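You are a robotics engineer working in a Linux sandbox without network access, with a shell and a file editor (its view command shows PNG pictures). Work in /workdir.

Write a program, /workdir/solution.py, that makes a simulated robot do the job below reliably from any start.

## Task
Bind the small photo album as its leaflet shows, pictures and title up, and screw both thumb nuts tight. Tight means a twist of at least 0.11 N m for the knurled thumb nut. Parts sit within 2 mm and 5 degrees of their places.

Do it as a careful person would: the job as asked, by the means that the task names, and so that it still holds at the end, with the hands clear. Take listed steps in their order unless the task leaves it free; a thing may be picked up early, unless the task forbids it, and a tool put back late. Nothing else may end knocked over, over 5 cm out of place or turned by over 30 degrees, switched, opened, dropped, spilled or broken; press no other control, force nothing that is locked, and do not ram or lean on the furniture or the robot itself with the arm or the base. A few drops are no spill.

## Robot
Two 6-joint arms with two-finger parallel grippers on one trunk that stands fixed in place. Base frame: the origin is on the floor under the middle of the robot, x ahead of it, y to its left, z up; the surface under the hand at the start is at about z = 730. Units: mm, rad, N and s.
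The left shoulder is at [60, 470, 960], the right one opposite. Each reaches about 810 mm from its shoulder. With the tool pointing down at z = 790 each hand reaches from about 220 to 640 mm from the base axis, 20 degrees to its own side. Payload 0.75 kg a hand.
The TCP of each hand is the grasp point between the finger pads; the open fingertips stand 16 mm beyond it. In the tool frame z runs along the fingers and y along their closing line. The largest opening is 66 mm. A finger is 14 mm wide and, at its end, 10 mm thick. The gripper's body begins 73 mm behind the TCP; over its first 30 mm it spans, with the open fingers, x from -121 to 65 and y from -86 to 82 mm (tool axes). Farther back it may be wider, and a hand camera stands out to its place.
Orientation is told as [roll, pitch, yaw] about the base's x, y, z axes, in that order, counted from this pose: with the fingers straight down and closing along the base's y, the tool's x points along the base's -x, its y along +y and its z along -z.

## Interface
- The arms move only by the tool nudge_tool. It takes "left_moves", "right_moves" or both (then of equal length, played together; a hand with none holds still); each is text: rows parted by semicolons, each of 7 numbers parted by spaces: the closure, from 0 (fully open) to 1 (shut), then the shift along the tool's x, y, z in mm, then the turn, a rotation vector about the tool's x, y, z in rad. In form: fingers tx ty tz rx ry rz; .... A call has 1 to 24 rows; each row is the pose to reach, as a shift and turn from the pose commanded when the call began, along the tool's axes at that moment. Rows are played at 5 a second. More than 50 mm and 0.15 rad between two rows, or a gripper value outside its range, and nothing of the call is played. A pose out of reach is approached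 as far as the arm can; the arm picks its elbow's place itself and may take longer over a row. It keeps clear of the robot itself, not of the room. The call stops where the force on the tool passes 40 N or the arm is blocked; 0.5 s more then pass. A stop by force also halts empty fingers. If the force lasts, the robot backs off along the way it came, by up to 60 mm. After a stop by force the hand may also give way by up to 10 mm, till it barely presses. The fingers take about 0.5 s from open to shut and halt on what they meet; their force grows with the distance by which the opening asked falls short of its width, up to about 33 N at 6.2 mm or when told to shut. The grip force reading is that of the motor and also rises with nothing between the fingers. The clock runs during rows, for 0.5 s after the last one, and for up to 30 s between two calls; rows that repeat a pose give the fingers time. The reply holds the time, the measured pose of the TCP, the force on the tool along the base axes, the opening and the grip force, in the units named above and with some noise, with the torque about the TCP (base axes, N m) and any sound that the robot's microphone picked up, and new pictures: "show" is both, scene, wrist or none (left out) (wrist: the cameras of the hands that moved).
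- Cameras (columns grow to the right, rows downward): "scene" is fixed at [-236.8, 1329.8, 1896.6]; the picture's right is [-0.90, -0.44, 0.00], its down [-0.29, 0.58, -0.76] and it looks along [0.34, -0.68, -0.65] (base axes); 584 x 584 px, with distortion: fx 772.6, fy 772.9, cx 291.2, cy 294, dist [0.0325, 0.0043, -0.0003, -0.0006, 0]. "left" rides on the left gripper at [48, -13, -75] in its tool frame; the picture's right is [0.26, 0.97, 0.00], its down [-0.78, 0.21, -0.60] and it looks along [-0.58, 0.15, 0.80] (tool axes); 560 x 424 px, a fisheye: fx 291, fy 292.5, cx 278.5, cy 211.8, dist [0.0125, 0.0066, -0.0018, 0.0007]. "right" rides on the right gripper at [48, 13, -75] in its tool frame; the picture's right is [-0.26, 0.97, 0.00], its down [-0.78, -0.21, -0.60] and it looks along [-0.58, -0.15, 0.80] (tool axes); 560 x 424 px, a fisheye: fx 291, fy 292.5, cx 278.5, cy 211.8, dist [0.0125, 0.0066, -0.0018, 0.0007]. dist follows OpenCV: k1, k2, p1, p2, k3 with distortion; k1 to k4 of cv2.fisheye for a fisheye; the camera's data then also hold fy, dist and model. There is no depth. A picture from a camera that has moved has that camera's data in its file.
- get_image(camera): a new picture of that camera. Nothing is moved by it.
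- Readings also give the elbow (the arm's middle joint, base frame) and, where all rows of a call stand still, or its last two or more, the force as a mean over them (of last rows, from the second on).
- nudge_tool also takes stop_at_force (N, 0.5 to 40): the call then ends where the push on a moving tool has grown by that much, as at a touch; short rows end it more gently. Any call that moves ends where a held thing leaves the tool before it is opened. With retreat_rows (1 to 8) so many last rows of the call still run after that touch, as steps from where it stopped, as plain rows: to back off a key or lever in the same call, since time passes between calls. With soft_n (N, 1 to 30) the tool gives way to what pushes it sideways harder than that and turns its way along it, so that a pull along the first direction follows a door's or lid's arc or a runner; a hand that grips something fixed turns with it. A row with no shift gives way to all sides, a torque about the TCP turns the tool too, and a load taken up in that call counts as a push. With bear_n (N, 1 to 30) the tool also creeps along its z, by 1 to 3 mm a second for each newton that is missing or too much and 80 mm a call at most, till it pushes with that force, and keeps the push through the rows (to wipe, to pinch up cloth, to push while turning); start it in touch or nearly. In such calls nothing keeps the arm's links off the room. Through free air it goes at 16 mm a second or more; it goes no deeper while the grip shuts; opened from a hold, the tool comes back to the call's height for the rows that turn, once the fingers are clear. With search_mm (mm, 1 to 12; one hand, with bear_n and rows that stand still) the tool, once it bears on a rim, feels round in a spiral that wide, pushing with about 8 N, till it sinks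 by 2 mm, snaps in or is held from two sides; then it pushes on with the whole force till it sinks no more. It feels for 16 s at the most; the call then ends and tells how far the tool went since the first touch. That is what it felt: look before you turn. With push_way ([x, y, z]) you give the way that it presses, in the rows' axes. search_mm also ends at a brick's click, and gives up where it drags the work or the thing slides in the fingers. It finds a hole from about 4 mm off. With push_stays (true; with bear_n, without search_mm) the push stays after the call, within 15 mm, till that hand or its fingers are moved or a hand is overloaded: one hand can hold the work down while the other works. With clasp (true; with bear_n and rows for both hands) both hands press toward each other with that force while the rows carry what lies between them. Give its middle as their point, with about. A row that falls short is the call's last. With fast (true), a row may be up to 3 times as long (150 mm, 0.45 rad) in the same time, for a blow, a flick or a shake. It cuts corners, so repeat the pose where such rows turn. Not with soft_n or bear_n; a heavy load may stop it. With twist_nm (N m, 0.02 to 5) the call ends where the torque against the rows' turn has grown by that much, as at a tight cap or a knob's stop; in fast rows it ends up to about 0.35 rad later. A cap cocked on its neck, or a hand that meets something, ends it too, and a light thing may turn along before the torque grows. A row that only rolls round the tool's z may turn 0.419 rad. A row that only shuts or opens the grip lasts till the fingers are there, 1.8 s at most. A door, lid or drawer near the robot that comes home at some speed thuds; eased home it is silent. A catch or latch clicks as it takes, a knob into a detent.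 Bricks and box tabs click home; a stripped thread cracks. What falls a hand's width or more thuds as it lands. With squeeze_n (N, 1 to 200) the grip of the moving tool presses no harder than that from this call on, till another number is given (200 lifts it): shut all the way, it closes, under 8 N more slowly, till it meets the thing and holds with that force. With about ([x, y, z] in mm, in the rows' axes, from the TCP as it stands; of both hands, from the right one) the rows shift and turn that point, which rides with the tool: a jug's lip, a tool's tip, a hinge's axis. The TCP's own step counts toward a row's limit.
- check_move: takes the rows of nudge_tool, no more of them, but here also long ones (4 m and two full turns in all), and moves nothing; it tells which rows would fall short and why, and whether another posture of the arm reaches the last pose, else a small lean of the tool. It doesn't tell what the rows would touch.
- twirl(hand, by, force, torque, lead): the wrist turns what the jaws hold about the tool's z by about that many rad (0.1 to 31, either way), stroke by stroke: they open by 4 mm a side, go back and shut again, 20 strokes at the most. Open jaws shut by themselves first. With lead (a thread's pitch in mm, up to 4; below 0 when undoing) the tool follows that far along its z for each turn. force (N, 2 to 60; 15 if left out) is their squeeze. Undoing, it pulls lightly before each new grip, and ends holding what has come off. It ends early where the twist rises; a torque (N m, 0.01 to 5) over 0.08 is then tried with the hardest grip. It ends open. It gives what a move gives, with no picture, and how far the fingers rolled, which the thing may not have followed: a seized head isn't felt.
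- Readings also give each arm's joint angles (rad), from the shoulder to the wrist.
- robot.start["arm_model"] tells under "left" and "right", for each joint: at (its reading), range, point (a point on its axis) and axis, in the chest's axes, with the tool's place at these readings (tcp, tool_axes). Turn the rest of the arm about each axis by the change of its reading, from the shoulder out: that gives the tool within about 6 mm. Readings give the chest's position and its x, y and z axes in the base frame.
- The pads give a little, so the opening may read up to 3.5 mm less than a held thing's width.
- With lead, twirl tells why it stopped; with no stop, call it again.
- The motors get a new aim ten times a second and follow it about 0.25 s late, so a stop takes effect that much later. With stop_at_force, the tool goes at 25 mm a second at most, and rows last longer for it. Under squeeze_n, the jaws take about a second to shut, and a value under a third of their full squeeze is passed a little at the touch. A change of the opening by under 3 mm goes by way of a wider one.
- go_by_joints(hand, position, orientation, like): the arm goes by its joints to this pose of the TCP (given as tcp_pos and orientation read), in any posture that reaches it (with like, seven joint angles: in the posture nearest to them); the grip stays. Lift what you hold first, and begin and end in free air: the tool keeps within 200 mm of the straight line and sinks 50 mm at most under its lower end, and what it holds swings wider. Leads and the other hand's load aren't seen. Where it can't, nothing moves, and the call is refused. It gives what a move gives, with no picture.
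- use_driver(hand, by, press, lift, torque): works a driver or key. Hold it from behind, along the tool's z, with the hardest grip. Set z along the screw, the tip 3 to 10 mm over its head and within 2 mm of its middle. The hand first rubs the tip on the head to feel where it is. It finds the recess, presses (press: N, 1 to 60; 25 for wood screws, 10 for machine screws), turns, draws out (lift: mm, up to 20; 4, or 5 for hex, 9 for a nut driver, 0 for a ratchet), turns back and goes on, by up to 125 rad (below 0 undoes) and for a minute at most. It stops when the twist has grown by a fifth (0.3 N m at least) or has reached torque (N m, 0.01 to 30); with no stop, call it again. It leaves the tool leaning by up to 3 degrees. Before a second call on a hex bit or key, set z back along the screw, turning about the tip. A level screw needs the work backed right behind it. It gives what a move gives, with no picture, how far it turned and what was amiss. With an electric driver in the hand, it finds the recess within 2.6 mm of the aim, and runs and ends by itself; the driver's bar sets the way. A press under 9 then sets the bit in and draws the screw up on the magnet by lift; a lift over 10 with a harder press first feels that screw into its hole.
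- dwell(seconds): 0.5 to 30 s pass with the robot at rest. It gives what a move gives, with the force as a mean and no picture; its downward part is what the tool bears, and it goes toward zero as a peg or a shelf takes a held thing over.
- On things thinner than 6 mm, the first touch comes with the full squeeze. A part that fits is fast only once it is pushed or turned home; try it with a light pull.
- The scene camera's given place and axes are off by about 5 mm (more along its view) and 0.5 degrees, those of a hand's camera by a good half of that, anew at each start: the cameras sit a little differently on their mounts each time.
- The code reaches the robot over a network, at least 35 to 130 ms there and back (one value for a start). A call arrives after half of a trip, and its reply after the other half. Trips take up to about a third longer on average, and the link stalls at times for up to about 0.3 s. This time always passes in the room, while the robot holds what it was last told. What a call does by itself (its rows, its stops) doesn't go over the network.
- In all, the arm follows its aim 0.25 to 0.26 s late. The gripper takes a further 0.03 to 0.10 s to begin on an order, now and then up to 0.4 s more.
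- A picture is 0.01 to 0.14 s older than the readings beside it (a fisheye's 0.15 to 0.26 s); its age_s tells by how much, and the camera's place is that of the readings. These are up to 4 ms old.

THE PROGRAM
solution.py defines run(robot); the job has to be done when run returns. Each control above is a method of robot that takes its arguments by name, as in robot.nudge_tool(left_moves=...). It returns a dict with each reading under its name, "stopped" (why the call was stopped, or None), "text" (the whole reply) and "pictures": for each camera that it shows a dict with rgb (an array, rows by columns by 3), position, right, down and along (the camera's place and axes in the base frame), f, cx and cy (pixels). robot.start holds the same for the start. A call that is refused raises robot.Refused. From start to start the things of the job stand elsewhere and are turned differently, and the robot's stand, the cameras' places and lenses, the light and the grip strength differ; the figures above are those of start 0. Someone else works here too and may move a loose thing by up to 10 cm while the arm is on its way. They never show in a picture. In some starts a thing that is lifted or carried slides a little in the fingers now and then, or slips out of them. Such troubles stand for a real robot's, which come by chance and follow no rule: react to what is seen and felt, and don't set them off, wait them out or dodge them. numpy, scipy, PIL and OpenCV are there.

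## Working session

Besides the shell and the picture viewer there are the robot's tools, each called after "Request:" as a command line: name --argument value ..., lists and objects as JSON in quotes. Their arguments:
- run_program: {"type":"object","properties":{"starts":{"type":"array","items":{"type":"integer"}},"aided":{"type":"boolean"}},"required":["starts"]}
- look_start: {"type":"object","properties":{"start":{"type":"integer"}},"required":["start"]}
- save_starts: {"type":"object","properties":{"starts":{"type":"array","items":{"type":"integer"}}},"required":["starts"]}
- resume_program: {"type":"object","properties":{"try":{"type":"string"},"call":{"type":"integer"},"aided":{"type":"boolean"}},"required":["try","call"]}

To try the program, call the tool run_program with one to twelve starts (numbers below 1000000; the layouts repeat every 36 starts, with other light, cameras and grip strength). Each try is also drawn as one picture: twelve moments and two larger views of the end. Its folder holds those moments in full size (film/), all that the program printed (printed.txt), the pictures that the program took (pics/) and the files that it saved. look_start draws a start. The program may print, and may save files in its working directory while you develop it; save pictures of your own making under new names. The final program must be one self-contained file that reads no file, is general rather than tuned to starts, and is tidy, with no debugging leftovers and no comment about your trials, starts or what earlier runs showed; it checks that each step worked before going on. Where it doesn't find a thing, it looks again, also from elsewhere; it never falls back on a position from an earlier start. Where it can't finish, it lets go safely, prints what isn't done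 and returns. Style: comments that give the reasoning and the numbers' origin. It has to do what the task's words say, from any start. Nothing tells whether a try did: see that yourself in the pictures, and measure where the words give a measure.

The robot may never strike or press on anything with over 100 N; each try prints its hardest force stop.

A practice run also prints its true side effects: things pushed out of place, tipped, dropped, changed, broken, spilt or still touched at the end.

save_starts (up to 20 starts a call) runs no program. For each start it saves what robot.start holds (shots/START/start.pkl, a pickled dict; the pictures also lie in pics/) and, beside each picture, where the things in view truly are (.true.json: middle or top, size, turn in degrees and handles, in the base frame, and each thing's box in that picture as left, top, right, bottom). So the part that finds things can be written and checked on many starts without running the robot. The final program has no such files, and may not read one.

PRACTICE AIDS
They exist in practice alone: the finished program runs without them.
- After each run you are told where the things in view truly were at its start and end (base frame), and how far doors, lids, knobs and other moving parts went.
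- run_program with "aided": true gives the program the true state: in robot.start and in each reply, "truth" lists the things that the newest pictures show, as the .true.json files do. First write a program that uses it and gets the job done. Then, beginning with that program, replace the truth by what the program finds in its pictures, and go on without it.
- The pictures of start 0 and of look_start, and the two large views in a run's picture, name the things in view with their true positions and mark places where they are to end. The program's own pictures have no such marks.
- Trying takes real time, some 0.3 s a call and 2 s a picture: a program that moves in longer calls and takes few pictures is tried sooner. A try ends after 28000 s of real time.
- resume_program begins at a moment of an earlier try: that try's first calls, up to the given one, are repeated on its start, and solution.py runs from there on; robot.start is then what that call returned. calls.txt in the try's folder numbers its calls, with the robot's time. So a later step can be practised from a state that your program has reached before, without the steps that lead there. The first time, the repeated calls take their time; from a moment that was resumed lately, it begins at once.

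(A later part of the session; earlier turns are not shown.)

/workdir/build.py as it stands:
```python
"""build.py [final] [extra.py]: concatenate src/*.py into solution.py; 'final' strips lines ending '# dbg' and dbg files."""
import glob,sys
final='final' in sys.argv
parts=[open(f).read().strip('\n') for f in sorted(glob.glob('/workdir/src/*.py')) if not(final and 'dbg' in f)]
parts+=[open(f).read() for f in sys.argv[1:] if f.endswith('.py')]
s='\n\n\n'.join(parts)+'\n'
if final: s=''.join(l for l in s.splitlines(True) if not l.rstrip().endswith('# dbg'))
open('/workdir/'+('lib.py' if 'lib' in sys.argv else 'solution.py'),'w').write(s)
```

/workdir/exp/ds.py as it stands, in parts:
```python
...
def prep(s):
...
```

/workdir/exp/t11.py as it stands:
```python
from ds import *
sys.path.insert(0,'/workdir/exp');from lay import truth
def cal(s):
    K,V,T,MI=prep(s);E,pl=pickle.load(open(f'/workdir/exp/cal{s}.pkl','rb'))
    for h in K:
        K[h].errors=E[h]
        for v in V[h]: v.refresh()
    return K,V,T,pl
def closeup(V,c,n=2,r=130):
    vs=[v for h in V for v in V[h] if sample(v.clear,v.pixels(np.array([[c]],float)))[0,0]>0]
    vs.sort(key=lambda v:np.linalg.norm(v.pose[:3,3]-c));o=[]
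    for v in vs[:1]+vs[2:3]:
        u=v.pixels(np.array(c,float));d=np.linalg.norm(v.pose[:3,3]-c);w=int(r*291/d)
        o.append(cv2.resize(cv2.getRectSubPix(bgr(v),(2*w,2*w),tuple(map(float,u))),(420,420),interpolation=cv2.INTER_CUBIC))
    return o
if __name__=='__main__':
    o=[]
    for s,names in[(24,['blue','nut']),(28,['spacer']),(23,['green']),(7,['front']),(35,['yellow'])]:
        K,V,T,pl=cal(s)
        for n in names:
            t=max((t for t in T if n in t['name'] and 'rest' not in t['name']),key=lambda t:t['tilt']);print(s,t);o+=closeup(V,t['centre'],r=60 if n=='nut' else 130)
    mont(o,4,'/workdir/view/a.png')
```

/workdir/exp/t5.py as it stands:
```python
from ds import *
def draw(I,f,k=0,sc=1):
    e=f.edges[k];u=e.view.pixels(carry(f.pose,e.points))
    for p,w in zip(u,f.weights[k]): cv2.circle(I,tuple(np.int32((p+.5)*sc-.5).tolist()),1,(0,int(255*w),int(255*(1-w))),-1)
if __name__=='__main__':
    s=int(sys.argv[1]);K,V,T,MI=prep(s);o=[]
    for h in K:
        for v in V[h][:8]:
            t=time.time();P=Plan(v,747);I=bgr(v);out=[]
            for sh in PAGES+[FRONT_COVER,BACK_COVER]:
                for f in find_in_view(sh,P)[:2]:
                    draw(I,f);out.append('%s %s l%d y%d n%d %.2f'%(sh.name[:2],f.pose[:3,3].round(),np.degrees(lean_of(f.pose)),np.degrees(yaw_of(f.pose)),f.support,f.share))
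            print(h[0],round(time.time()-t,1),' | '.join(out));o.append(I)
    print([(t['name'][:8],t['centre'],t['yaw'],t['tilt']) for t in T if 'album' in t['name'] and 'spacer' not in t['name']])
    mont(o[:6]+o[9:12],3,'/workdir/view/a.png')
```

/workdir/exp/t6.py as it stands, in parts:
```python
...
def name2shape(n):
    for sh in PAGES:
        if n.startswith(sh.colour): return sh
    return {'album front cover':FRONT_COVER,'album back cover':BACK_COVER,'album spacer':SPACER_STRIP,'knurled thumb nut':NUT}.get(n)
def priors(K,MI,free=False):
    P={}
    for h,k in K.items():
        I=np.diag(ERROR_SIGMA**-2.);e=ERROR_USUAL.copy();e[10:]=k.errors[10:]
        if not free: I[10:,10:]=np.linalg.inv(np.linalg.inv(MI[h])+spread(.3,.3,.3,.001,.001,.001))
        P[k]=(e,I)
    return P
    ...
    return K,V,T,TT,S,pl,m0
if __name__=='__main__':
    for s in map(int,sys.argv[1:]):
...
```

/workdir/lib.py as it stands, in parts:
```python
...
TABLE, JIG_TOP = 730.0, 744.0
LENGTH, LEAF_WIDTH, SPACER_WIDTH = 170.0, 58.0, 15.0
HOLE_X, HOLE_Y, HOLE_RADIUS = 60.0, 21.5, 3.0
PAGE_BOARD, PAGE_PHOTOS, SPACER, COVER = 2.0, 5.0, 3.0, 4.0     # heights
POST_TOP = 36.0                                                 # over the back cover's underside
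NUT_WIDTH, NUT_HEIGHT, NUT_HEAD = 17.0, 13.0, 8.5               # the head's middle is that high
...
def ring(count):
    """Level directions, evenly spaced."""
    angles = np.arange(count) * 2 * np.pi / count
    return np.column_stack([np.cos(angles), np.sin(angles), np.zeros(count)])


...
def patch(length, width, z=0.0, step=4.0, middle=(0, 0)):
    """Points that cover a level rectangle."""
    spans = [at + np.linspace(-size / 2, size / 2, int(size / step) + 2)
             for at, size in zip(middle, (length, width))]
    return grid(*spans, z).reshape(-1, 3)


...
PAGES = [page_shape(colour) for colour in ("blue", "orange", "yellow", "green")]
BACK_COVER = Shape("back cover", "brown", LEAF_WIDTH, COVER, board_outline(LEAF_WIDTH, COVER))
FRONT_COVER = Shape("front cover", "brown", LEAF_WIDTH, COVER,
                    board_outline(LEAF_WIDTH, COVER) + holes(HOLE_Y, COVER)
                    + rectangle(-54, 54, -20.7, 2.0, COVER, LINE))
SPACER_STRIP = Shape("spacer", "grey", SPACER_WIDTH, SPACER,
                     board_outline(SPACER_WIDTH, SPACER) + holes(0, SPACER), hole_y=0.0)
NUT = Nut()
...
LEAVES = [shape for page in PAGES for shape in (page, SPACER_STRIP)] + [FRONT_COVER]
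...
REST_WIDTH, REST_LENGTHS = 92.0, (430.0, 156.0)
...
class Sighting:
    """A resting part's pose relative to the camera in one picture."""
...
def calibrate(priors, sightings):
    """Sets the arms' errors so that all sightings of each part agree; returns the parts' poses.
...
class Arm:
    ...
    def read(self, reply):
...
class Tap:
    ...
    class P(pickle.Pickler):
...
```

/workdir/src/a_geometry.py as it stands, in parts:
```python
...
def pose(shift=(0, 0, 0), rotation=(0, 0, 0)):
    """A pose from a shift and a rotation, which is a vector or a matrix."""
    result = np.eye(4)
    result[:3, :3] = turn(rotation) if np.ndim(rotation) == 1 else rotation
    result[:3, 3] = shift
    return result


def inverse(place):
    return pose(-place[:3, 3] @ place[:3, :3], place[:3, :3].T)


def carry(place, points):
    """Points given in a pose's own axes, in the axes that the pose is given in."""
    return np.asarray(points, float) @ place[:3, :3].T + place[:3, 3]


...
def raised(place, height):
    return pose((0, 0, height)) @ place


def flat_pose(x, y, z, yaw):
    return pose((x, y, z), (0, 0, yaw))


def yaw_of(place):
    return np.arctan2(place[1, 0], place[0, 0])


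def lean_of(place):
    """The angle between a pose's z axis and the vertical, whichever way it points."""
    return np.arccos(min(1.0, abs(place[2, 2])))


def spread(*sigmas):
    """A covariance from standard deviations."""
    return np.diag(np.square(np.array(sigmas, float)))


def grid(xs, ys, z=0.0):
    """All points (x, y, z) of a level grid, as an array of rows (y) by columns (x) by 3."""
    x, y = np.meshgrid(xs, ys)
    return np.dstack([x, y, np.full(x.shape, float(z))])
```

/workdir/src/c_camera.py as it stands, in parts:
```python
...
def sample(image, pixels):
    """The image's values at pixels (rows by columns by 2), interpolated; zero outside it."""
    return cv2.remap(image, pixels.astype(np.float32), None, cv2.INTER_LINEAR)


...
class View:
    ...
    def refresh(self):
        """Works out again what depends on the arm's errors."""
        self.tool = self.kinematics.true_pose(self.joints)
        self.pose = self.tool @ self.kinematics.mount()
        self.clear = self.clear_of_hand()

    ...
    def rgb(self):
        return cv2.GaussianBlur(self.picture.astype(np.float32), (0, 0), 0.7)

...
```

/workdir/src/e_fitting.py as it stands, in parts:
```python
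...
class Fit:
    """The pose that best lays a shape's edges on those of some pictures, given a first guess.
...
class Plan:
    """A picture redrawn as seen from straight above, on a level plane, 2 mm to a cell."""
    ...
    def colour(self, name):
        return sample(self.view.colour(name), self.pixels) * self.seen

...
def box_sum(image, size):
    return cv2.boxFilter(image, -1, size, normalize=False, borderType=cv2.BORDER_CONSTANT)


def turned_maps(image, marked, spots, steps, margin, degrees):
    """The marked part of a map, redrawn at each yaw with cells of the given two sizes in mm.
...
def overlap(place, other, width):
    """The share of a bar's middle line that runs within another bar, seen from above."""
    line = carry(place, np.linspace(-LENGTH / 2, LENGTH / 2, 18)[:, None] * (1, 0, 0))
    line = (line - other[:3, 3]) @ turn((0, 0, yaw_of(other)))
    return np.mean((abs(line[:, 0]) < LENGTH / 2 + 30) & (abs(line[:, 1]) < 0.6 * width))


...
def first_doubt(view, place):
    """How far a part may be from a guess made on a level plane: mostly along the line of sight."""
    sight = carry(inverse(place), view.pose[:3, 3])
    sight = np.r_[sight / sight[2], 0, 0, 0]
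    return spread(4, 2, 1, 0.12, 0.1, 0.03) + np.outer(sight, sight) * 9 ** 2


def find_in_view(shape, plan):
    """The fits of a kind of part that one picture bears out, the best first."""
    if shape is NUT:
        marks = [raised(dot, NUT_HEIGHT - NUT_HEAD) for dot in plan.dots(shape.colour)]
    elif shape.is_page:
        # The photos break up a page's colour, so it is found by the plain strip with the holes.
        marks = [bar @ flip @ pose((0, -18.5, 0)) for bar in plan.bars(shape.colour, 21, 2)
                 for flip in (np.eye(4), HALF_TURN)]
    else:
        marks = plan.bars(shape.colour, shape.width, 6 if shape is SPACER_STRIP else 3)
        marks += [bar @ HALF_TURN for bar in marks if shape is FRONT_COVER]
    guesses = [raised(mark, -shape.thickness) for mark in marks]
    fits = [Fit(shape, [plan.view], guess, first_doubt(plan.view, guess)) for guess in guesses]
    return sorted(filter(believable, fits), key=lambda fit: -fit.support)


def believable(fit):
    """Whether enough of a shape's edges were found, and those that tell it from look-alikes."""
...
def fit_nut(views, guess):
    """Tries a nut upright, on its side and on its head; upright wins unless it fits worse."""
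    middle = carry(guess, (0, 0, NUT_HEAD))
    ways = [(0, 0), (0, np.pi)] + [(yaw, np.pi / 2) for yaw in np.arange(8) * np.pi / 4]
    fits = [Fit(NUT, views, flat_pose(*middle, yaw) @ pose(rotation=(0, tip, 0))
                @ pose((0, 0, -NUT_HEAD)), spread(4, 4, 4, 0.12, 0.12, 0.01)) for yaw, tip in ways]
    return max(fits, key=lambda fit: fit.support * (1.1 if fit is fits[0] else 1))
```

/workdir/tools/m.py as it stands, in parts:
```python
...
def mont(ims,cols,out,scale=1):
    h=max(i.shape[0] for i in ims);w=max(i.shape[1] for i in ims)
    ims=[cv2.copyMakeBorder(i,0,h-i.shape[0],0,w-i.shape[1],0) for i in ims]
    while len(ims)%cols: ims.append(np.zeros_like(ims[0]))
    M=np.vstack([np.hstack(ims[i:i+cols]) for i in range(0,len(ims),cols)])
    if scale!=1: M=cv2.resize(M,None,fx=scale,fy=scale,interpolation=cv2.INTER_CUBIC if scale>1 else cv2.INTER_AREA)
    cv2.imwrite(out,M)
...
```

View /workdir/view/a.png

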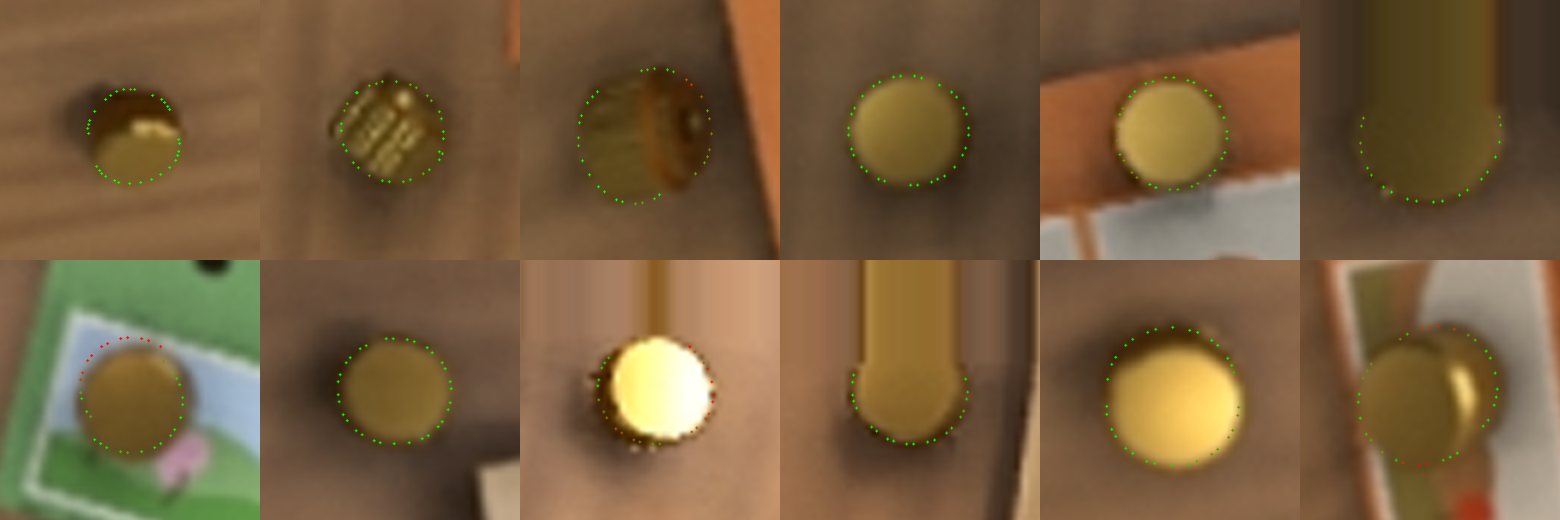

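```bash
cd /workdir && cat > src/h_scene.py <<'E'
# ----------------------------------------------------------------------------------- the scene

PARTS_LEVEL = 747.0     # most parts lie on a rest, with their upper side at about this height


def shown(view, colour, points):
    """How likely each point is to show a material, and whether the picture holds it at all."""
    pixels = view.pixels(points).reshape(1, -1, 2)
    return sample(view.colour(colour), pixels)[0], sample(view.clear, pixels)[0] > 0


def share_shown(views, colour, points):
    likes, seen = np.hstack([shown(view, colour, points) for view in views])
    return (likes * seen).sum() / max(seen.sum(), len(points) / 5)


def plausible(fit):
    """Whether a part could rest there; the leaflet's drawings stand upright and higher."""
    return 715 < fit.pose[2, 3] < 800 and (fit.shape is NUT or lean_of(fit.pose) < 0.7)


def posts_shown(view, place):
    """How clearly a picture shows the two posts, if the back cover lies at this pose."""
    return min(share_shown([view], "brass", carry(place, grid([x], [HOLE_Y]).reshape(1, 3)
                                                  + np.arange(10, 33, 2)[:, None] * (0, 0, 1)))
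               for x in (-HOLE_X, HOLE_X))


def landmarks(views):
    """Sightings of the covers and pages, for a calibration; as yet they may differ by 45 mm."""
    plans = [Plan(view, PARTS_LEVEL) for view in views]
    sightings = []
    for shape in [BACK_COVER, FRONT_COVER, *PAGES]:
        fits = [fit for plan in plans for fit in find_in_view(shape, plan) if plausible(fit)]
        votes = np.array([fit.support for fit in fits])
        if shape is BACK_COVER:
            votes = np.array([posts_shown(fit.edges[0].view, fit.pose) for fit in fits]) ** 2
        if not fits or votes.max() < 0.1:
            continue
        agree = np.array([[np.linalg.norm((a.pose - b.pose)[:2, 3]) < 45
                           and a.pose[:3, 0] @ b.pose[:3, 0] > 0.9 for a in fits] for b in fits])
        chosen = itertools.compress(fits, agree[np.argmax(agree @ votes)])
        by_view = {fit.edges[0].view: fit for fit in sorted(chosen, key=lambda fit: fit.support)}
        sightings += [Sighting(shape, fit) for fit in by_view.values()]
    return sightings


class Ground:
    """Where the pictures have shown free table and pine wood; newer pictures outweigh older."""

    CELL = 3.0
    SPOTS = grid(np.arange(100, 790, CELL), np.arange(-520, 680, CELL))

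    def __init__(self):
        self.free, self.pine = np.zeros((2, *self.SPOTS.shape[:2]), np.float32)

    def add(self, view):
        eye = view.pose[:3, 3] - (0, 0, TABLE)
        slant = np.linalg.norm(self.SPOTS[..., :2] - eye[:2], axis=2) / eye[2]
        trust = np.clip(1.4 - slant, 0, 0.7)        # none beyond 55 degrees off the plumb
        for height in (TABLE + 15, TABLE + 1):      # a rest's top and foot
            pixels = view.pixels(self.SPOTS + (0, 0, height))
            weight = trust * sample(view.clear, pixels)
            pine, bare = (sample(view.colour(name), pixels) for name in ("pine", "bare"))
            self.pine += weight * bare * (pine - 2 * (bare - pine) - self.pine) / 2
        self.free += weight * (sample(view.colour("table"), pixels) - self.free)

    def cells(self, points):
        """The indices of the cells that hold these points."""
        index = np.int32((points[..., :2] - self.SPOTS[0, 0, :2]) / self.CELL + 0.5)
        return tuple(np.clip(index[..., 1 - k], 0, self.free.shape[k] - 1) for k in (0, 1))

    def rests(self, jig):
        """Pose and length of each rest: the rectangle that takes in most pine and least table."""
        pine, found = self.pine.copy(), []
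        pine[self.cells(carry(jig, patch(260, 104, step=2)))] = -0.3
        for length in REST_LENGTHS:
            size = (round(length / self.CELL) | 1, round(REST_WIDTH / self.CELL) | 1)
            best, place = 0.1 * size[0] * size[1], None
            for turned, place_of in turned_maps(pine, pine > 0.3, self.SPOTS, (self.CELL,) * 2,
                                                (40, 16), 1.5):
                _, score, _, cell = cv2.minMaxLoc(box_sum(turned, size))
                if score > best:
                    best, place = score, raised(place_of(*cell), TABLE)
            if place is not None:
                found.append((place, length))
                pine[self.cells(carry(place, patch(length + 12, REST_WIDTH + 12, step=2)))] = -0.3
        return found


class Part:
    """A loose part as it was last seen."""

    def __init__(self, shape, place):
        self.shape, self.pose = shape, place
        self.covariance, self.support, self.views = spread(5, 5, 5, 0.1, 0.1, 0.1), 0, []

    def take_over(self, fit):
        """Adopts a new fit, unless it is vaguer than the last one and agrees with it."""
        moved = np.linalg.norm(self.middle - carry(fit.pose, (0, 0, self.shape.height / 2))) > 5
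        if moved or np.trace(fit.covariance[:3, :3]) < np.trace(self.covariance[:3, :3]) + 0.5:
            self.pose, self.covariance, self.support = fit.pose, fit.covariance, fit.support
            self.views = [edges.view for edges in fit.edges]

    @property
    def middle(self):
        return carry(self.pose, (0, 0, self.shape.height / 2))

    def is_at(self, place):
        if self.shape is NUT:
            return np.linalg.norm((carry(place, (0, 0, NUT_HEIGHT / 2)) - self.middle)[:2]) < 14
        return overlap(place, self.pose, self.shape.width) > 0.6

    def gap_over(self, points):
        """How far the part's underside is above each point; NaN where it isn't above or below."""
        up = self.pose[2, :3]
        own = carry(inverse(self.pose), points)
        gaps = -own[:, 2] / up[2]
        inside = (abs(own + gaps[:, None] * up)[:, :2] < (LENGTH / 2, self.shape.width / 2)).all(1)
        return np.where(inside, gaps, np.nan)

    def lies_on(self, other):
        """Whether this part is in the way of lifting another."""
        if other is self or other.shape is NUT and self.shape is NUT:
            return False
        if self.shape is NUT:
            return other.gap_over(self.middle[None])[0] < 0
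        points = carry(other.pose, other.shape.top(3) * (1, 1, 0.5))
        gaps = self.gap_over(points) + self.shape.thickness / 2
        shared = np.isfinite(gaps)
        if shared.sum() < 3:
            return False
        evidence = np.clip(gaps[shared].mean() / 5, -1, 1)
        # Where a spacer meets a leaf, the colour tells better than the heights which is on top.
        for spacer, leaf, sign in ((self, other, 1), (other, self, -1)):
            if spacer.shape is SPACER_STRIP and leaf.shape not in (SPACER_STRIP, NUT):
                for view in spacer.views:
                    grey, seen = shown(view, "grey", points[shared])
                    evidence += sign * ((2 * grey - 1) * seen).mean()
        return evidence > 0


class Scene:
    """The jig, the rests and the parts that are not yet on the posts."""

    def __init__(self, jig):
        self.jig = flat_pose(*jig[:2, 3], JIG_TOP, yaw_of(jig))
        self.ground, self.rests, self.parts = Ground(), [], []
        self.stacked, self.nutted = [], []      # the leaves on the posts; the posts with a nut

    @property
    def stack_height(self):
        """The height at which the next leaf will rest; a spacer is as thick as the photos."""
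        return COVER + sum(shape.thickness for shape in self.stacked)

    def seat(self, shape):
        return self.jig @ pose((0, HOLE_Y - shape.hole_y, self.stack_height))

    def post(self, x):
        """The pose of a post's tip."""
        return self.jig @ pose((x, HOLE_Y, POST_TOP))

    def of(self, shape):
        return [part for part in self.parts if part.shape is shape]

    def update(self, views):
        """Takes in new pictures, made with empty hands."""
        for view in views:
            self.ground.add(view)
        self.rests = self.ground.rests(self.jig)
        plans = [Plan(view, PARTS_LEVEL) for view in views]
        for shape in dict.fromkeys(LEAVES[len(self.stacked):] + [NUT]):
            self.parts = [part for part in self.parts if part.shape is not shape] + self.revise(
                shape, [fit for plan in plans for fit in find_in_view(shape, plan)], views)
        self.parts = [part for part in self.parts if not self.is_mirage(part)]

    def revise(self, shape, sights, views):
        """The parts of one kind: those that the pictures confirm or at least don't rule out."""
        known, found = self.of(shape), []
        guesses = [(fit.pose, first_doubt(fit.edges[0].view, fit.pose))
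                   for fit in sorted(sights, key=lambda fit: -fit.support) if plausible(fit)]
        for guess, doubt in guesses + [(part.pose, spread(3, 3, 3, 0.06, 0.06, 0.04))
                                       for part in known]:
            if any(part.is_at(guess) for part in found):
                continue
            fit = confirmed(shape, views, guess, doubt)
            if fit and not any(part.is_at(fit.pose) for part in found):
                found.append(next((part for part in known
                                   if part.is_at(fit.pose) and part not in found),
                                  Part(shape, fit.pose)))
                found[-1].take_over(fit)
        unseen = [part for part in known if part not in found
                  and not any(other.is_at(part.pose) for other in found)
                  and share_shown(views, "bare", carry(part.pose, shape.top(5, -3))) < 0.3]
        parts = sorted(found, key=lambda part: -part.support) + unseen
        return parts if shape in (SPACER_STRIP, NUT) else parts[:1]

    def is_mirage(self, part):
        """Whether a find is a part that is in its place already, or a spot in a photo."""
        if part.shape is SPACER_STRIP and self.stacked:
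            top = self.seat(SPACER_STRIP)
            below = part.middle[2] < top[2, 3] - 1 or self.stacked[-1] is SPACER_STRIP
            return below and part.is_at(top) and np.linalg.norm(part.middle - top[:3, 3]) < 9
        if part.shape is NUT:
            on_post = any(part.is_at(self.post(x)) for x in self.nutted)
            around = part.middle + ring(6) * 6
            return on_post or any((leaf.gap_over(around) > -PAGE_PHOTOS).all()
                                  for leaf in self.parts if leaf.shape.is_page)
        return False


def confirmed(shape, views, guess, doubt):
    """A fit to the four pictures that show a spot best, if two of them bear it out."""
    def worth(view):
        seen = shown(view, "bare", carry(guess, shape.top(10)))[1].mean()
        return seen / np.linalg.norm(view.pose[:3, 3] - guess[:3, 3]) ** 2 if seen > 0.25 else 0

    views = sorted(filter(worth, views), key=worth)[-4:]
    if len(views) < 2:
        return None
    fit = Fit(shape, views, guess, doubt)
    if shape is NUT and believable(fit):
        fit = fit_nut(views, fit.pose)
    least = (8, 0.5) if shape is NUT else (12, 0.25)
    agreeing = sum(w.sum() > least[0] and w.mean() > least[1] for w in fit.weights if len(w))
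    solid = share_shown(views, "bare", carry(fit.pose, shape.top(5, -3))) < 0.15
    return fit if believable(fit) and plausible(fit) and agreeing >= 2 and solid else None
E
python - <<'E'
p='/workdir/src/e_fitting.py';s=open(p).read()
s=s.replace("for bar in marks if shape is FRONT_COVER]","for bar in marks if shape is not SPACER_STRIP]")
open(p,'w').write(s)
E
cd exp && cat > t16.py <<'E'
from t6 import *
import resource
def tpose(t,sh): return np.array(t['centre'],float)
def report(sc,T,off):
    out=[];used=set()
    for t in T:
        sh=name2shape(t['name'])
        if sh is None or sh is BACK_COVER: continue
        c=[(np.linalg.norm(p.middle-off-t['centre']),i) for i,p in enumerate(sc.parts) if p.shape is sh and i not in used]
        if c and min(c)[0]<25:
            i=min(c)[1];used.add(i);p=sc.parts[i];p.t=t;e=p.middle-off-t['centre'];dl=np.degrees(lean_of(p.pose))-min(t['tilt'],180-t['tilt'])
            if np.linalg.norm(e[:2])>6 or abs(e[2])>3 or abs(dl)>6: out.append('%s err%s dl%d'%(sh.name[:3],e.round(),dl))
        else: out.append('MISS %s%s t%d'%(sh.name[:3],t['centre'],t['tilt']))
    out+=['FALSE %s%s n%d'%(p.shape.name[:3],p.middle.round(),p.support) for i,p in enumerate(sc.parts) if i not in used]
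    for t in T:
        if 'rest' in t['name']:
            r=[p for p,l in sc.rests if l==t['size'][0]]
            if not r: out.append('MISS '+t['name']);continue
            e=(r[0][:3,3]-off-t['centre'])[:2];a=(np.degrees(yaw_of(r[0]))-t['yaw']+90)%180-90
            if np.linalg.norm(e)>5 or abs(a)>3: out.append('%s err%s %.0f'%(t['name'],e.round(),a))
    out.append('on: '+' '.join('%s>%s'%(a.shape.name[:2],b.shape.name[:2]) for a in sc.parts for b in sc.parts if a.lies_on(b)))
    return out
if __name__=='__main__':
  for s in map(int,sys.argv[1:]):
    K,V,T,MI=prep(s);vs=[v for h in V for v in V[h][:9]];t0=time.time()
    S=landmarks(vs);t1=time.time();pl=calibrate(priors(K,MI),S)
    for v in vs: v.refresh()
    t2=time.time();sc=Scene(pl[BACK_COVER]);sc.update(vs);t3=time.time()
    tj=[t for t in T if 'back c' in t['name']][0];off=sc.jig[:3,3]+(0,0,18)-tj['centre']
    print(s,len(S),'t %.0f %.0f %.0f'%(t1-t0,t2-t1,t3-t2),'jig',off.round(),np.degrees(yaw_of(sc.jig)).round(),'|'.join(report(sc,T,off)),flush=True)
  print(resource.getrusage(0).ru_maxrss//1000,'MB')
E
python ../build.py lib; export NB=1 OMP_NUM_THREADS=1; (python t16.py 2 5 7 10 12 19 > /tmp/a.txt 2>&1 &) ; python t16.py 23 24 25 27 28 35; sleep 8; cat /tmp/a.txt
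```

```text
23 45 t 16 2 24 jig [0. 2. 0.] -90.0 MISS ora[458.0, -269.0, 744.0] t9|gre err[-1.  1.  0.] dl8|MISS spa[595.0, 185.0, 740.0] t10|thu err[ 1. -2. -4.] dl-5|on: ye>sp
24 49 t 13 2 22 jig [5. 0. 0.] -90.0 MISS spa[278.0, 476.0, 743.0] t8|MISS ora[397.0, -82.0, 741.0] t6|thu err[ 2.  0. -3.] dl5|thu err[-0. -3. -4.] dl-68|FALSE spa[ 177. -179.  774.] n70|page rest err[ 5. -2.] 2|on: bl>sp ye>sp
25 62 t 17 2 24 jig [-3.  3.  0.] -89.0 MISS ora[369.0, -122.0, 741.0] t5|thu err[ 2.  1. -1.] dl-16|FALSE spa[ 166. -405.  745.] n0|on: 
27 48 t 19 3 32 jig [-3. -1.  0.] -90.0 MISS ora[431.0, -226.0, 742.0] t6|fro err[ 2.  0. -3.] dl0|thu err[ 1.  0. -3.] dl-75|FALSE spa[ 167. -426.  771.] n99|on: bl>sp bl>sp sp>bl
28 55 t 23 2 30 jig [ 6. -2.  0.] -90.0 MISS ora[474.0, -73.0, 748.0] t0|MISS spa[442.0, 470.0, 736.0] t16|MISS yel[400.0, 432.0, 751.0] t16|spa err[ 1.  0. -2.] dl-51|spa err[-1.  1.  2.] dl8|thu err[ 0.  1. -1.] dl8|FALSE spa[ 176. -427.  772.] n115|page rest err[  48. -450.] 54|on: 
35 48 t 17 2 36 jig [-9. -2.  0.] -90.0 MISS ora[500.0, -351.0, 748.0] t0|spa err[ 1. -0. -0.] dl6|thu err[-0. -1. -3.] dl9|FALSE thu[ 559. -349.  746.] n53|on: sp>sp ye>sp
387 MB
2 54 t 18 2 22 jig [-1.  1.  0.] -90.0 spa err[-2.  1. -1.] dl14|MISS ora[426.0, -235.0, 745.0] t23|spa err[-3. -0. -3.] dl0|spa err[-2.  0. -3.] dl6|thu err[ 0. -0. -6.] dl-4|on: th>gr
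5 45 t 13 2 24 jig [ 4. -3.  0.] -90.0 MISS ora[359.0, -84.0, 747.0] t1|MISS thu[289.0, -73.0, 737.0] t0|thu err[ 1. -1. -3.] dl4|FALSE spa[ 171. -251.  770.] n77|spacer rest err[ 189. -154.] 87|page rest err[  60. -455.] 52|on: ye>sp ye>sp
7 43 t 18 1 28 jig [364.  -3.   0.] -98.0 MISS blu[290.0, 292.0, 748.0] t1|MISS spa[233.0, 368.0, 747.0] t0|MISS ora[470.0, -68.0, 748.0] t0|MISS spa[200.0, 303.0, 731.0] t0|MISS yel[415.0, 371.0, 747.0] t14|MISS spa[384.0, 467.0, 731.0] t0|MISS gre[470.0, 21.0, 748.0] t0|MISS spa[364.0, 360.0, 754.0] t9|MISS fro[533.0, 159.0, 743.0] t18|MISS thu[382.0, 154.0, 737.0] t0|MISS thu[333.0, -96.0, 737.0] t0|FALSE blu[292. 288. 745.] n494|FALSE spa[203. 300. 728.] n328|FALSE spa[236. 365. 744.] n295|FALSE spa[367. 356. 749.] n275|FALSE spa[ 166. -266.  772.] n106|FALSE yel[418. 367. 744.] n282|FALSE gre[470.  15. 746.] n400|FALSE fro[536. 153. 740.] n432|FALSE thu[ 332. -101.  734.] n116|FALSE thu[383. 149. 732.] n106|spacer rest err[ -84. -750.] -18|page rest err[-360.   -1.] 0|on: ye>sp
10 40 t 20 2 35 jig [351. -93.   0.] -92.0 MISS blu[443.0, 388.0, 741.0] t16|MISS spa[280.0, 284.0, 747.0] t0|MISS ora[458.0, 73.0, 746.0] t15|MISS spa[324.0, 291.0, 747.0] t0|MISS yel[298.0, 247.0, 751.0] t0|MISS spa[367.0, 298.0, 747.0] t0|MISS gre[511.0, -185.0, 744.0] t14|MISS spa[476.0, 97.0, 747.0] t15|MISS fro[569.0, 240.0, 744.0] t8|MISS thu[406.0, -25.0, 737.0] t0|MISS thu[269.0, -46.0, 737.0] t0|FALSE blu[442. 386. 737.] n476|FALSE spa[367. 296. 744.] n332|FALSE spa[476.  95. 743.] n193|FALSE yel[297. 245. 749.] n483|FALSE gre[ 507. -188.  741.] n262|FALSE fro[569. 238. 739.] n439|FALSE thu[268. -49. 735.] n105|FALSE thu[404. -28. 735.] n91|spacer rest err[-109. -607.] -64|page rest err[-349.   89.] 0|on: 
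12 44 t 18 2 23 jig [-1. -4.  0.] -90.0 MISS spa[432.0, 327.0, 743.0] t6|MISS ora[477.0, -202.0, 746.0] t9|MISS spa[543.0, 293.0, 740.0] t6|on: bl>sp
19 53 t 20 2 32 jig [-1. -1.  0.] -90.0 MISS ora[329.0, -236.0, 740.0] t14|spa err[-1.  1.  2.] dl13|thu err[-0. -0. -1.] dl7|thu err[-0.  0. -3.] dl7|on: ye>sp
386 MB
```

```bash
cd /workdir/exp && cat > t17.py <<'E'
from t11 import *
from t5 import draw
import cProfile,pstats
def why(s,sh,c):
    K,V,T,pl=cal(s);vs=[v for h in V for v in V[h][:9]];c=np.array(c,float)
    F=[f for v in vs for f in find_in_view(sh,Plan(v,747)) if np.linalg.norm(f.pose[:2,3]-c[:2])<30]
    inv=[i for i,v in enumerate(vs) if shown(v,'bare',c[None])[1][0]]
    print(s,sh.name,'in view',inv,'found',[(vs.index(f.edges[0].view),int(f.support)) for f in F])
    if F:
        f=max(F,key=lambda f:f.support);w=[vs[i] for i in inv];w.sort(key=lambda v:np.linalg.norm(v.pose[:3,3]-c));w=w[:4];g=Fit(sh,w,f.pose,first_doubt(f.edges[0].view,f.pose))
        print('   ',g.pose[:3,3],np.degrees(lean_of(g.pose)),believable(g),[(int(w.sum()),len(w)) for w in g.weights],'bare',share_shown(w,'bare',carry(g.pose,sh.top(5,-3))))
    return closeup(V,c)
o=why(28,PAGES[1],(474,-73,748))+why(23,SPACER_STRIP,(595,185,740))+why(24,SPACER_STRIP,(278,476,743))+why(12,SPACER_STRIP,(432,327,743))+why(28,PAGES[2],(400,432,751))+why(12,SPACER_STRIP,(543,293,740))
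mont(o,6,'/workdir/view/a.png',.7)
K,V,T,pl=cal(2);vs=[v for h in V for v in V[h][:9]]
pr=cProfile.Profile();pr.enable();sc=Scene(pl['back cover']);sc.update(vs);pr.disable()
pstats.Stats(pr).sort_stats('cumtime').print_stats(24)
E
NB=1 OMP_NUM_THREADS=1 python t17.py 2>&1 | cut -c1-150 | grep -v '^$'
```

```text
28 orange page in view [2, 3, 5, 6, 8, 10, 11, 12, 13, 14, 15, 16, 17] found [(2, 35), (3, 43), (5, 36), (6, 52), (8, 37), (10, 81), (11, 82), (12, 10
    [481.5  -71.98 746.26] 0.11766314108251619 True [(61, 92), (81, 107), (113, 151), (121, 179)] bare 0.34427
23 spacer in view [2, 4, 5, 6, 8, 12, 14, 15] found [(2, 58), (5, 76), (6, 54), (14, 64)]
    [592.24 188.82 739.87] 23.40883365311339 True [(80, 114), (67, 96), (88, 114), (82, 114)] bare 0.27264172
24 spacer in view [0, 4, 7, 14] found [(0, 85), (4, 71)]
    [282.1  476.63 740.89] 9.385560913659841 True [(85, 114), (85, 114), (69, 114), (68, 114)] bare 0.15221748
12 spacer in view [0, 1, 2, 3, 4, 6, 7, 8, 14] found []
28 yellow page in view [0, 1, 2, 6, 7, 14] found [(0, 49), (1, 80), (2, 41), (3, 35), (7, 41)]
    [403.36 430.4  749.35] 14.158674887662524 True [(106, 178), (51, 94), (42, 72), (53, 108)] bare 0.15464456
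12 spacer in view [2, 3, 4, 14] found []
         3324523 function calls in 28.949 seconds
   Ordered by: cumulative time
   List reduced from 297 to 24 due to restriction <24>
   ncalls  tottime  percall  cumtime  percall filename:lineno(function)
        1    0.007    0.007   28.989   28.989 /workdir/lib.py:1170(update)
      126    0.014    0.000   18.514    0.147 /workdir/lib.py:729(find_in_view)
      281    0.578    0.002   16.723    0.060 /workdir/lib.py:609(__init__)
     1218    0.292    0.000    8.354    0.007 /workdir/lib.py:530(__init__)
        7    0.002    0.000    7.339    1.048 /workdir/lib.py:1181(revise)
      108    0.502    0.005    7.330    0.068 /workdir/lib.py:653(bars)
       23    0.002    0.000    7.305    0.318 /workdir/lib.py:1216(confirmed)
     1218    0.998    0.001    6.057    0.005 /workdir/lib.py:549(search)
     8932    0.644    0.000    4.708    0.001 /workdir/lib.py:585(predict)
     7714    0.359    0.000    4.503    0.001 /workdir/lib.py:593(match)
     3860    0.464    0.000    3.710    0.001 /workdir/lib.py:689(turned_maps)
    13327    2.319    0.000    3.573    0.000 /workdir/lib.py:276(lens)
    61484    2.435    0.000    2.435    0.000 {method 'reduce' of 'numpy.ufunc' objects}
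    11496    0.056    0.000    2.418    0.000 /workdir/lib.py:243(sample)
      740    1.885    0.003    2.342    0.003 /workdir/lib.py:316(colour)
     5058    0.073    0.000    2.164    0.000 /workdir/lib.py:49(step_between)
        2    0.001    0.001    2.022    1.011 /workdir/lib.py:756(fit_nut)
    11496    1.939    0.000    1.939    0.000 {remap}
      741    0.006    0.000    1.891    0.003 /workdir/lib.py:283(pixels)
      234    0.092    0.000    1.813    0.008 /workdir/lib.py:650(colour)
     3750    1.732    0.000    1.732    0.000 {warpAffine}
     5058    0.626    0.000    1.714    0.000 /workdir/lib.py:23(turn_of)
     3021    0.114    0.000    1.680    0.001 {built-in method builtins.sum}
     9744    0.613    0.000    1.560    0.000 /workdir/lib.py:555(<genexpr>)
```

View /workdir/view/a.png

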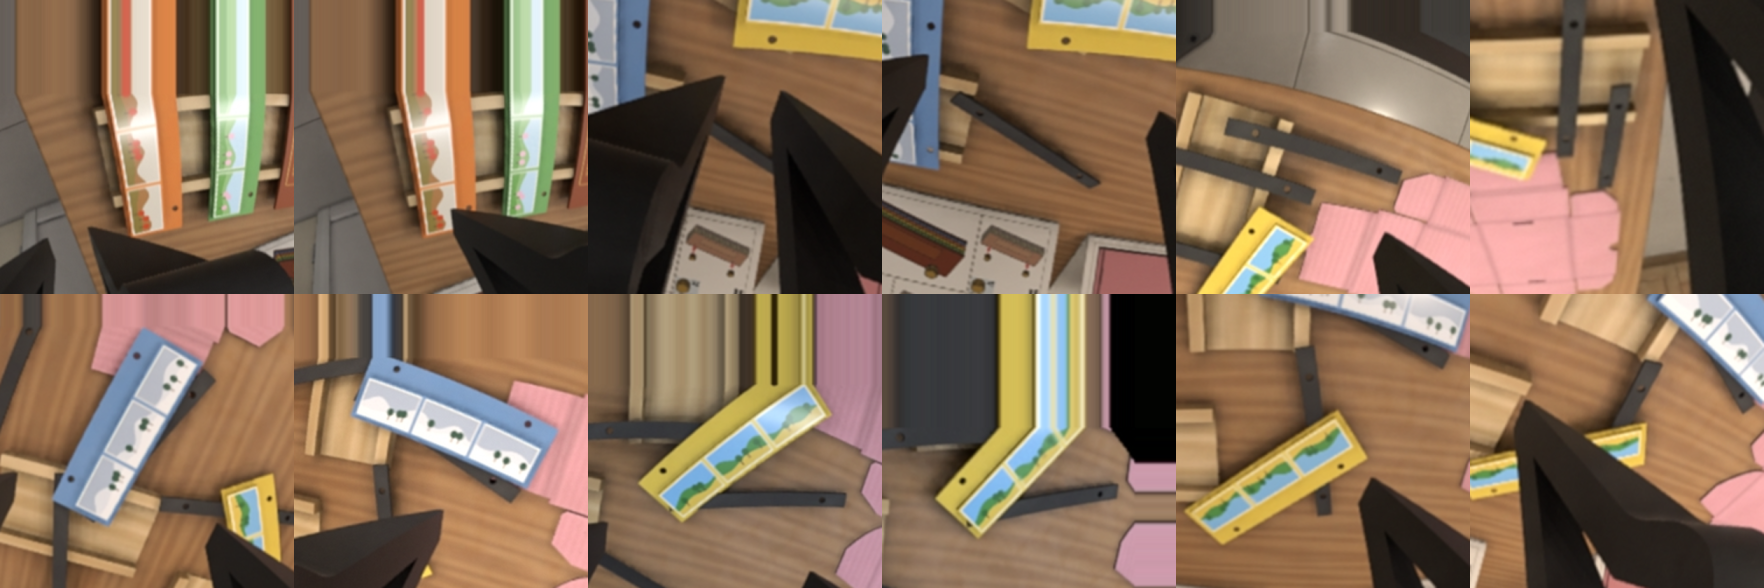

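```bash
cd /workdir/exp && cat > t18.py <<'E'
from t11 import *
for s in (2,5,7,23,24,28,35):
    K,V,T,pl=cal(s);G=[];P=[]
    for h in V:
      for v in V[h][:9]:
        l=v.rgb.mean(2)/v.level
        for f in find_in_view(SPACER_STRIP,Plan(v,747)):
            if f.share>.7 and f.pose[0,3]>190:
                u=np.int32(v.pixels(carry(f.pose,patch(100,6,3,5))).round());u=u[(u[:,0]>0)&(u[:,0]<559)&(u[:,1]>0)&(u[:,1]<423)];u=u[v.clear[u[:,1],u[:,0]]>0]
                if len(u): G.append(np.median(np.c_[v.chroma[u[:,1],u[:,0]]/100-1.28,l[u[:,1],u[:,0]]],0))
        u=np.int32(v.pixels(carry(pl['back cover'],np.vstack([patch(190,2,0,5,(0,42)),patch(190,2,0,5,(0,-42))]))).round());u=u[(u[:,0]>0)&(u[:,0]<559)&(u[:,1]>0)&(u[:,1]<423)];u=u[v.clear[u[:,1],u[:,0]]>0]
        if len(u)>30:P.append(np.median(np.c_[v.chroma[u[:,1],u[:,0]]/100-1.28,l[u[:,1],u[:,0]]],0))
    print(s,'grey',np.percentile(G,[5,50,95],0).T.ravel(),'pine',np.percentile(P,[5,50,95],0).T.ravel())
E
NB=1 OMP_NUM_THREADS=1 python t18.py
```

```text
2 grey [0.04 0.04 0.04 0.   0.01 0.01 0.5  0.54 0.57] pine [ 0.14  0.16  0.19 -0.29 -0.24 -0.18  1.28  1.48  1.74]
5 grey [ 0.04  0.05  0.05 -0.01 -0.    0.    0.52  0.57  0.62] pine [ 0.16  0.18  0.2  -0.3  -0.27 -0.22  1.32  1.5   1.68]
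7 grey [ 0.05  0.05  0.05 -0.01  0.    0.    0.41  0.53  0.6 ] pine [ 0.15  0.17  0.19 -0.3  -0.26 -0.2   1.28  1.48  1.65]
23 grey [0.03 0.04 0.06 0.01 0.02 0.02 0.48 0.55 0.59] pine [ 0.15  0.16  0.17 -0.27 -0.26 -0.22  1.26  1.52  1.77]
24 grey [ 0.05  0.05  0.06 -0.01  0.    0.    0.52  0.57  0.62] pine [ 0.16  0.17  0.18 -0.3  -0.26 -0.22  1.23  1.41  1.54]
28 grey [ 0.03  0.04  0.06 -0.01  0.01  0.01  0.46  0.56  0.62] pine [ 0.15  0.17  0.19 -0.3  -0.26 -0.22  1.31  1.5   1.63]
35 grey [0.04 0.04 0.05 0.01 0.01 0.01 0.47 0.6  0.68] pine [ 0.14  0.17  0.19 -0.3  -0.25 -0.21  1.27  1.47  1.71]
```

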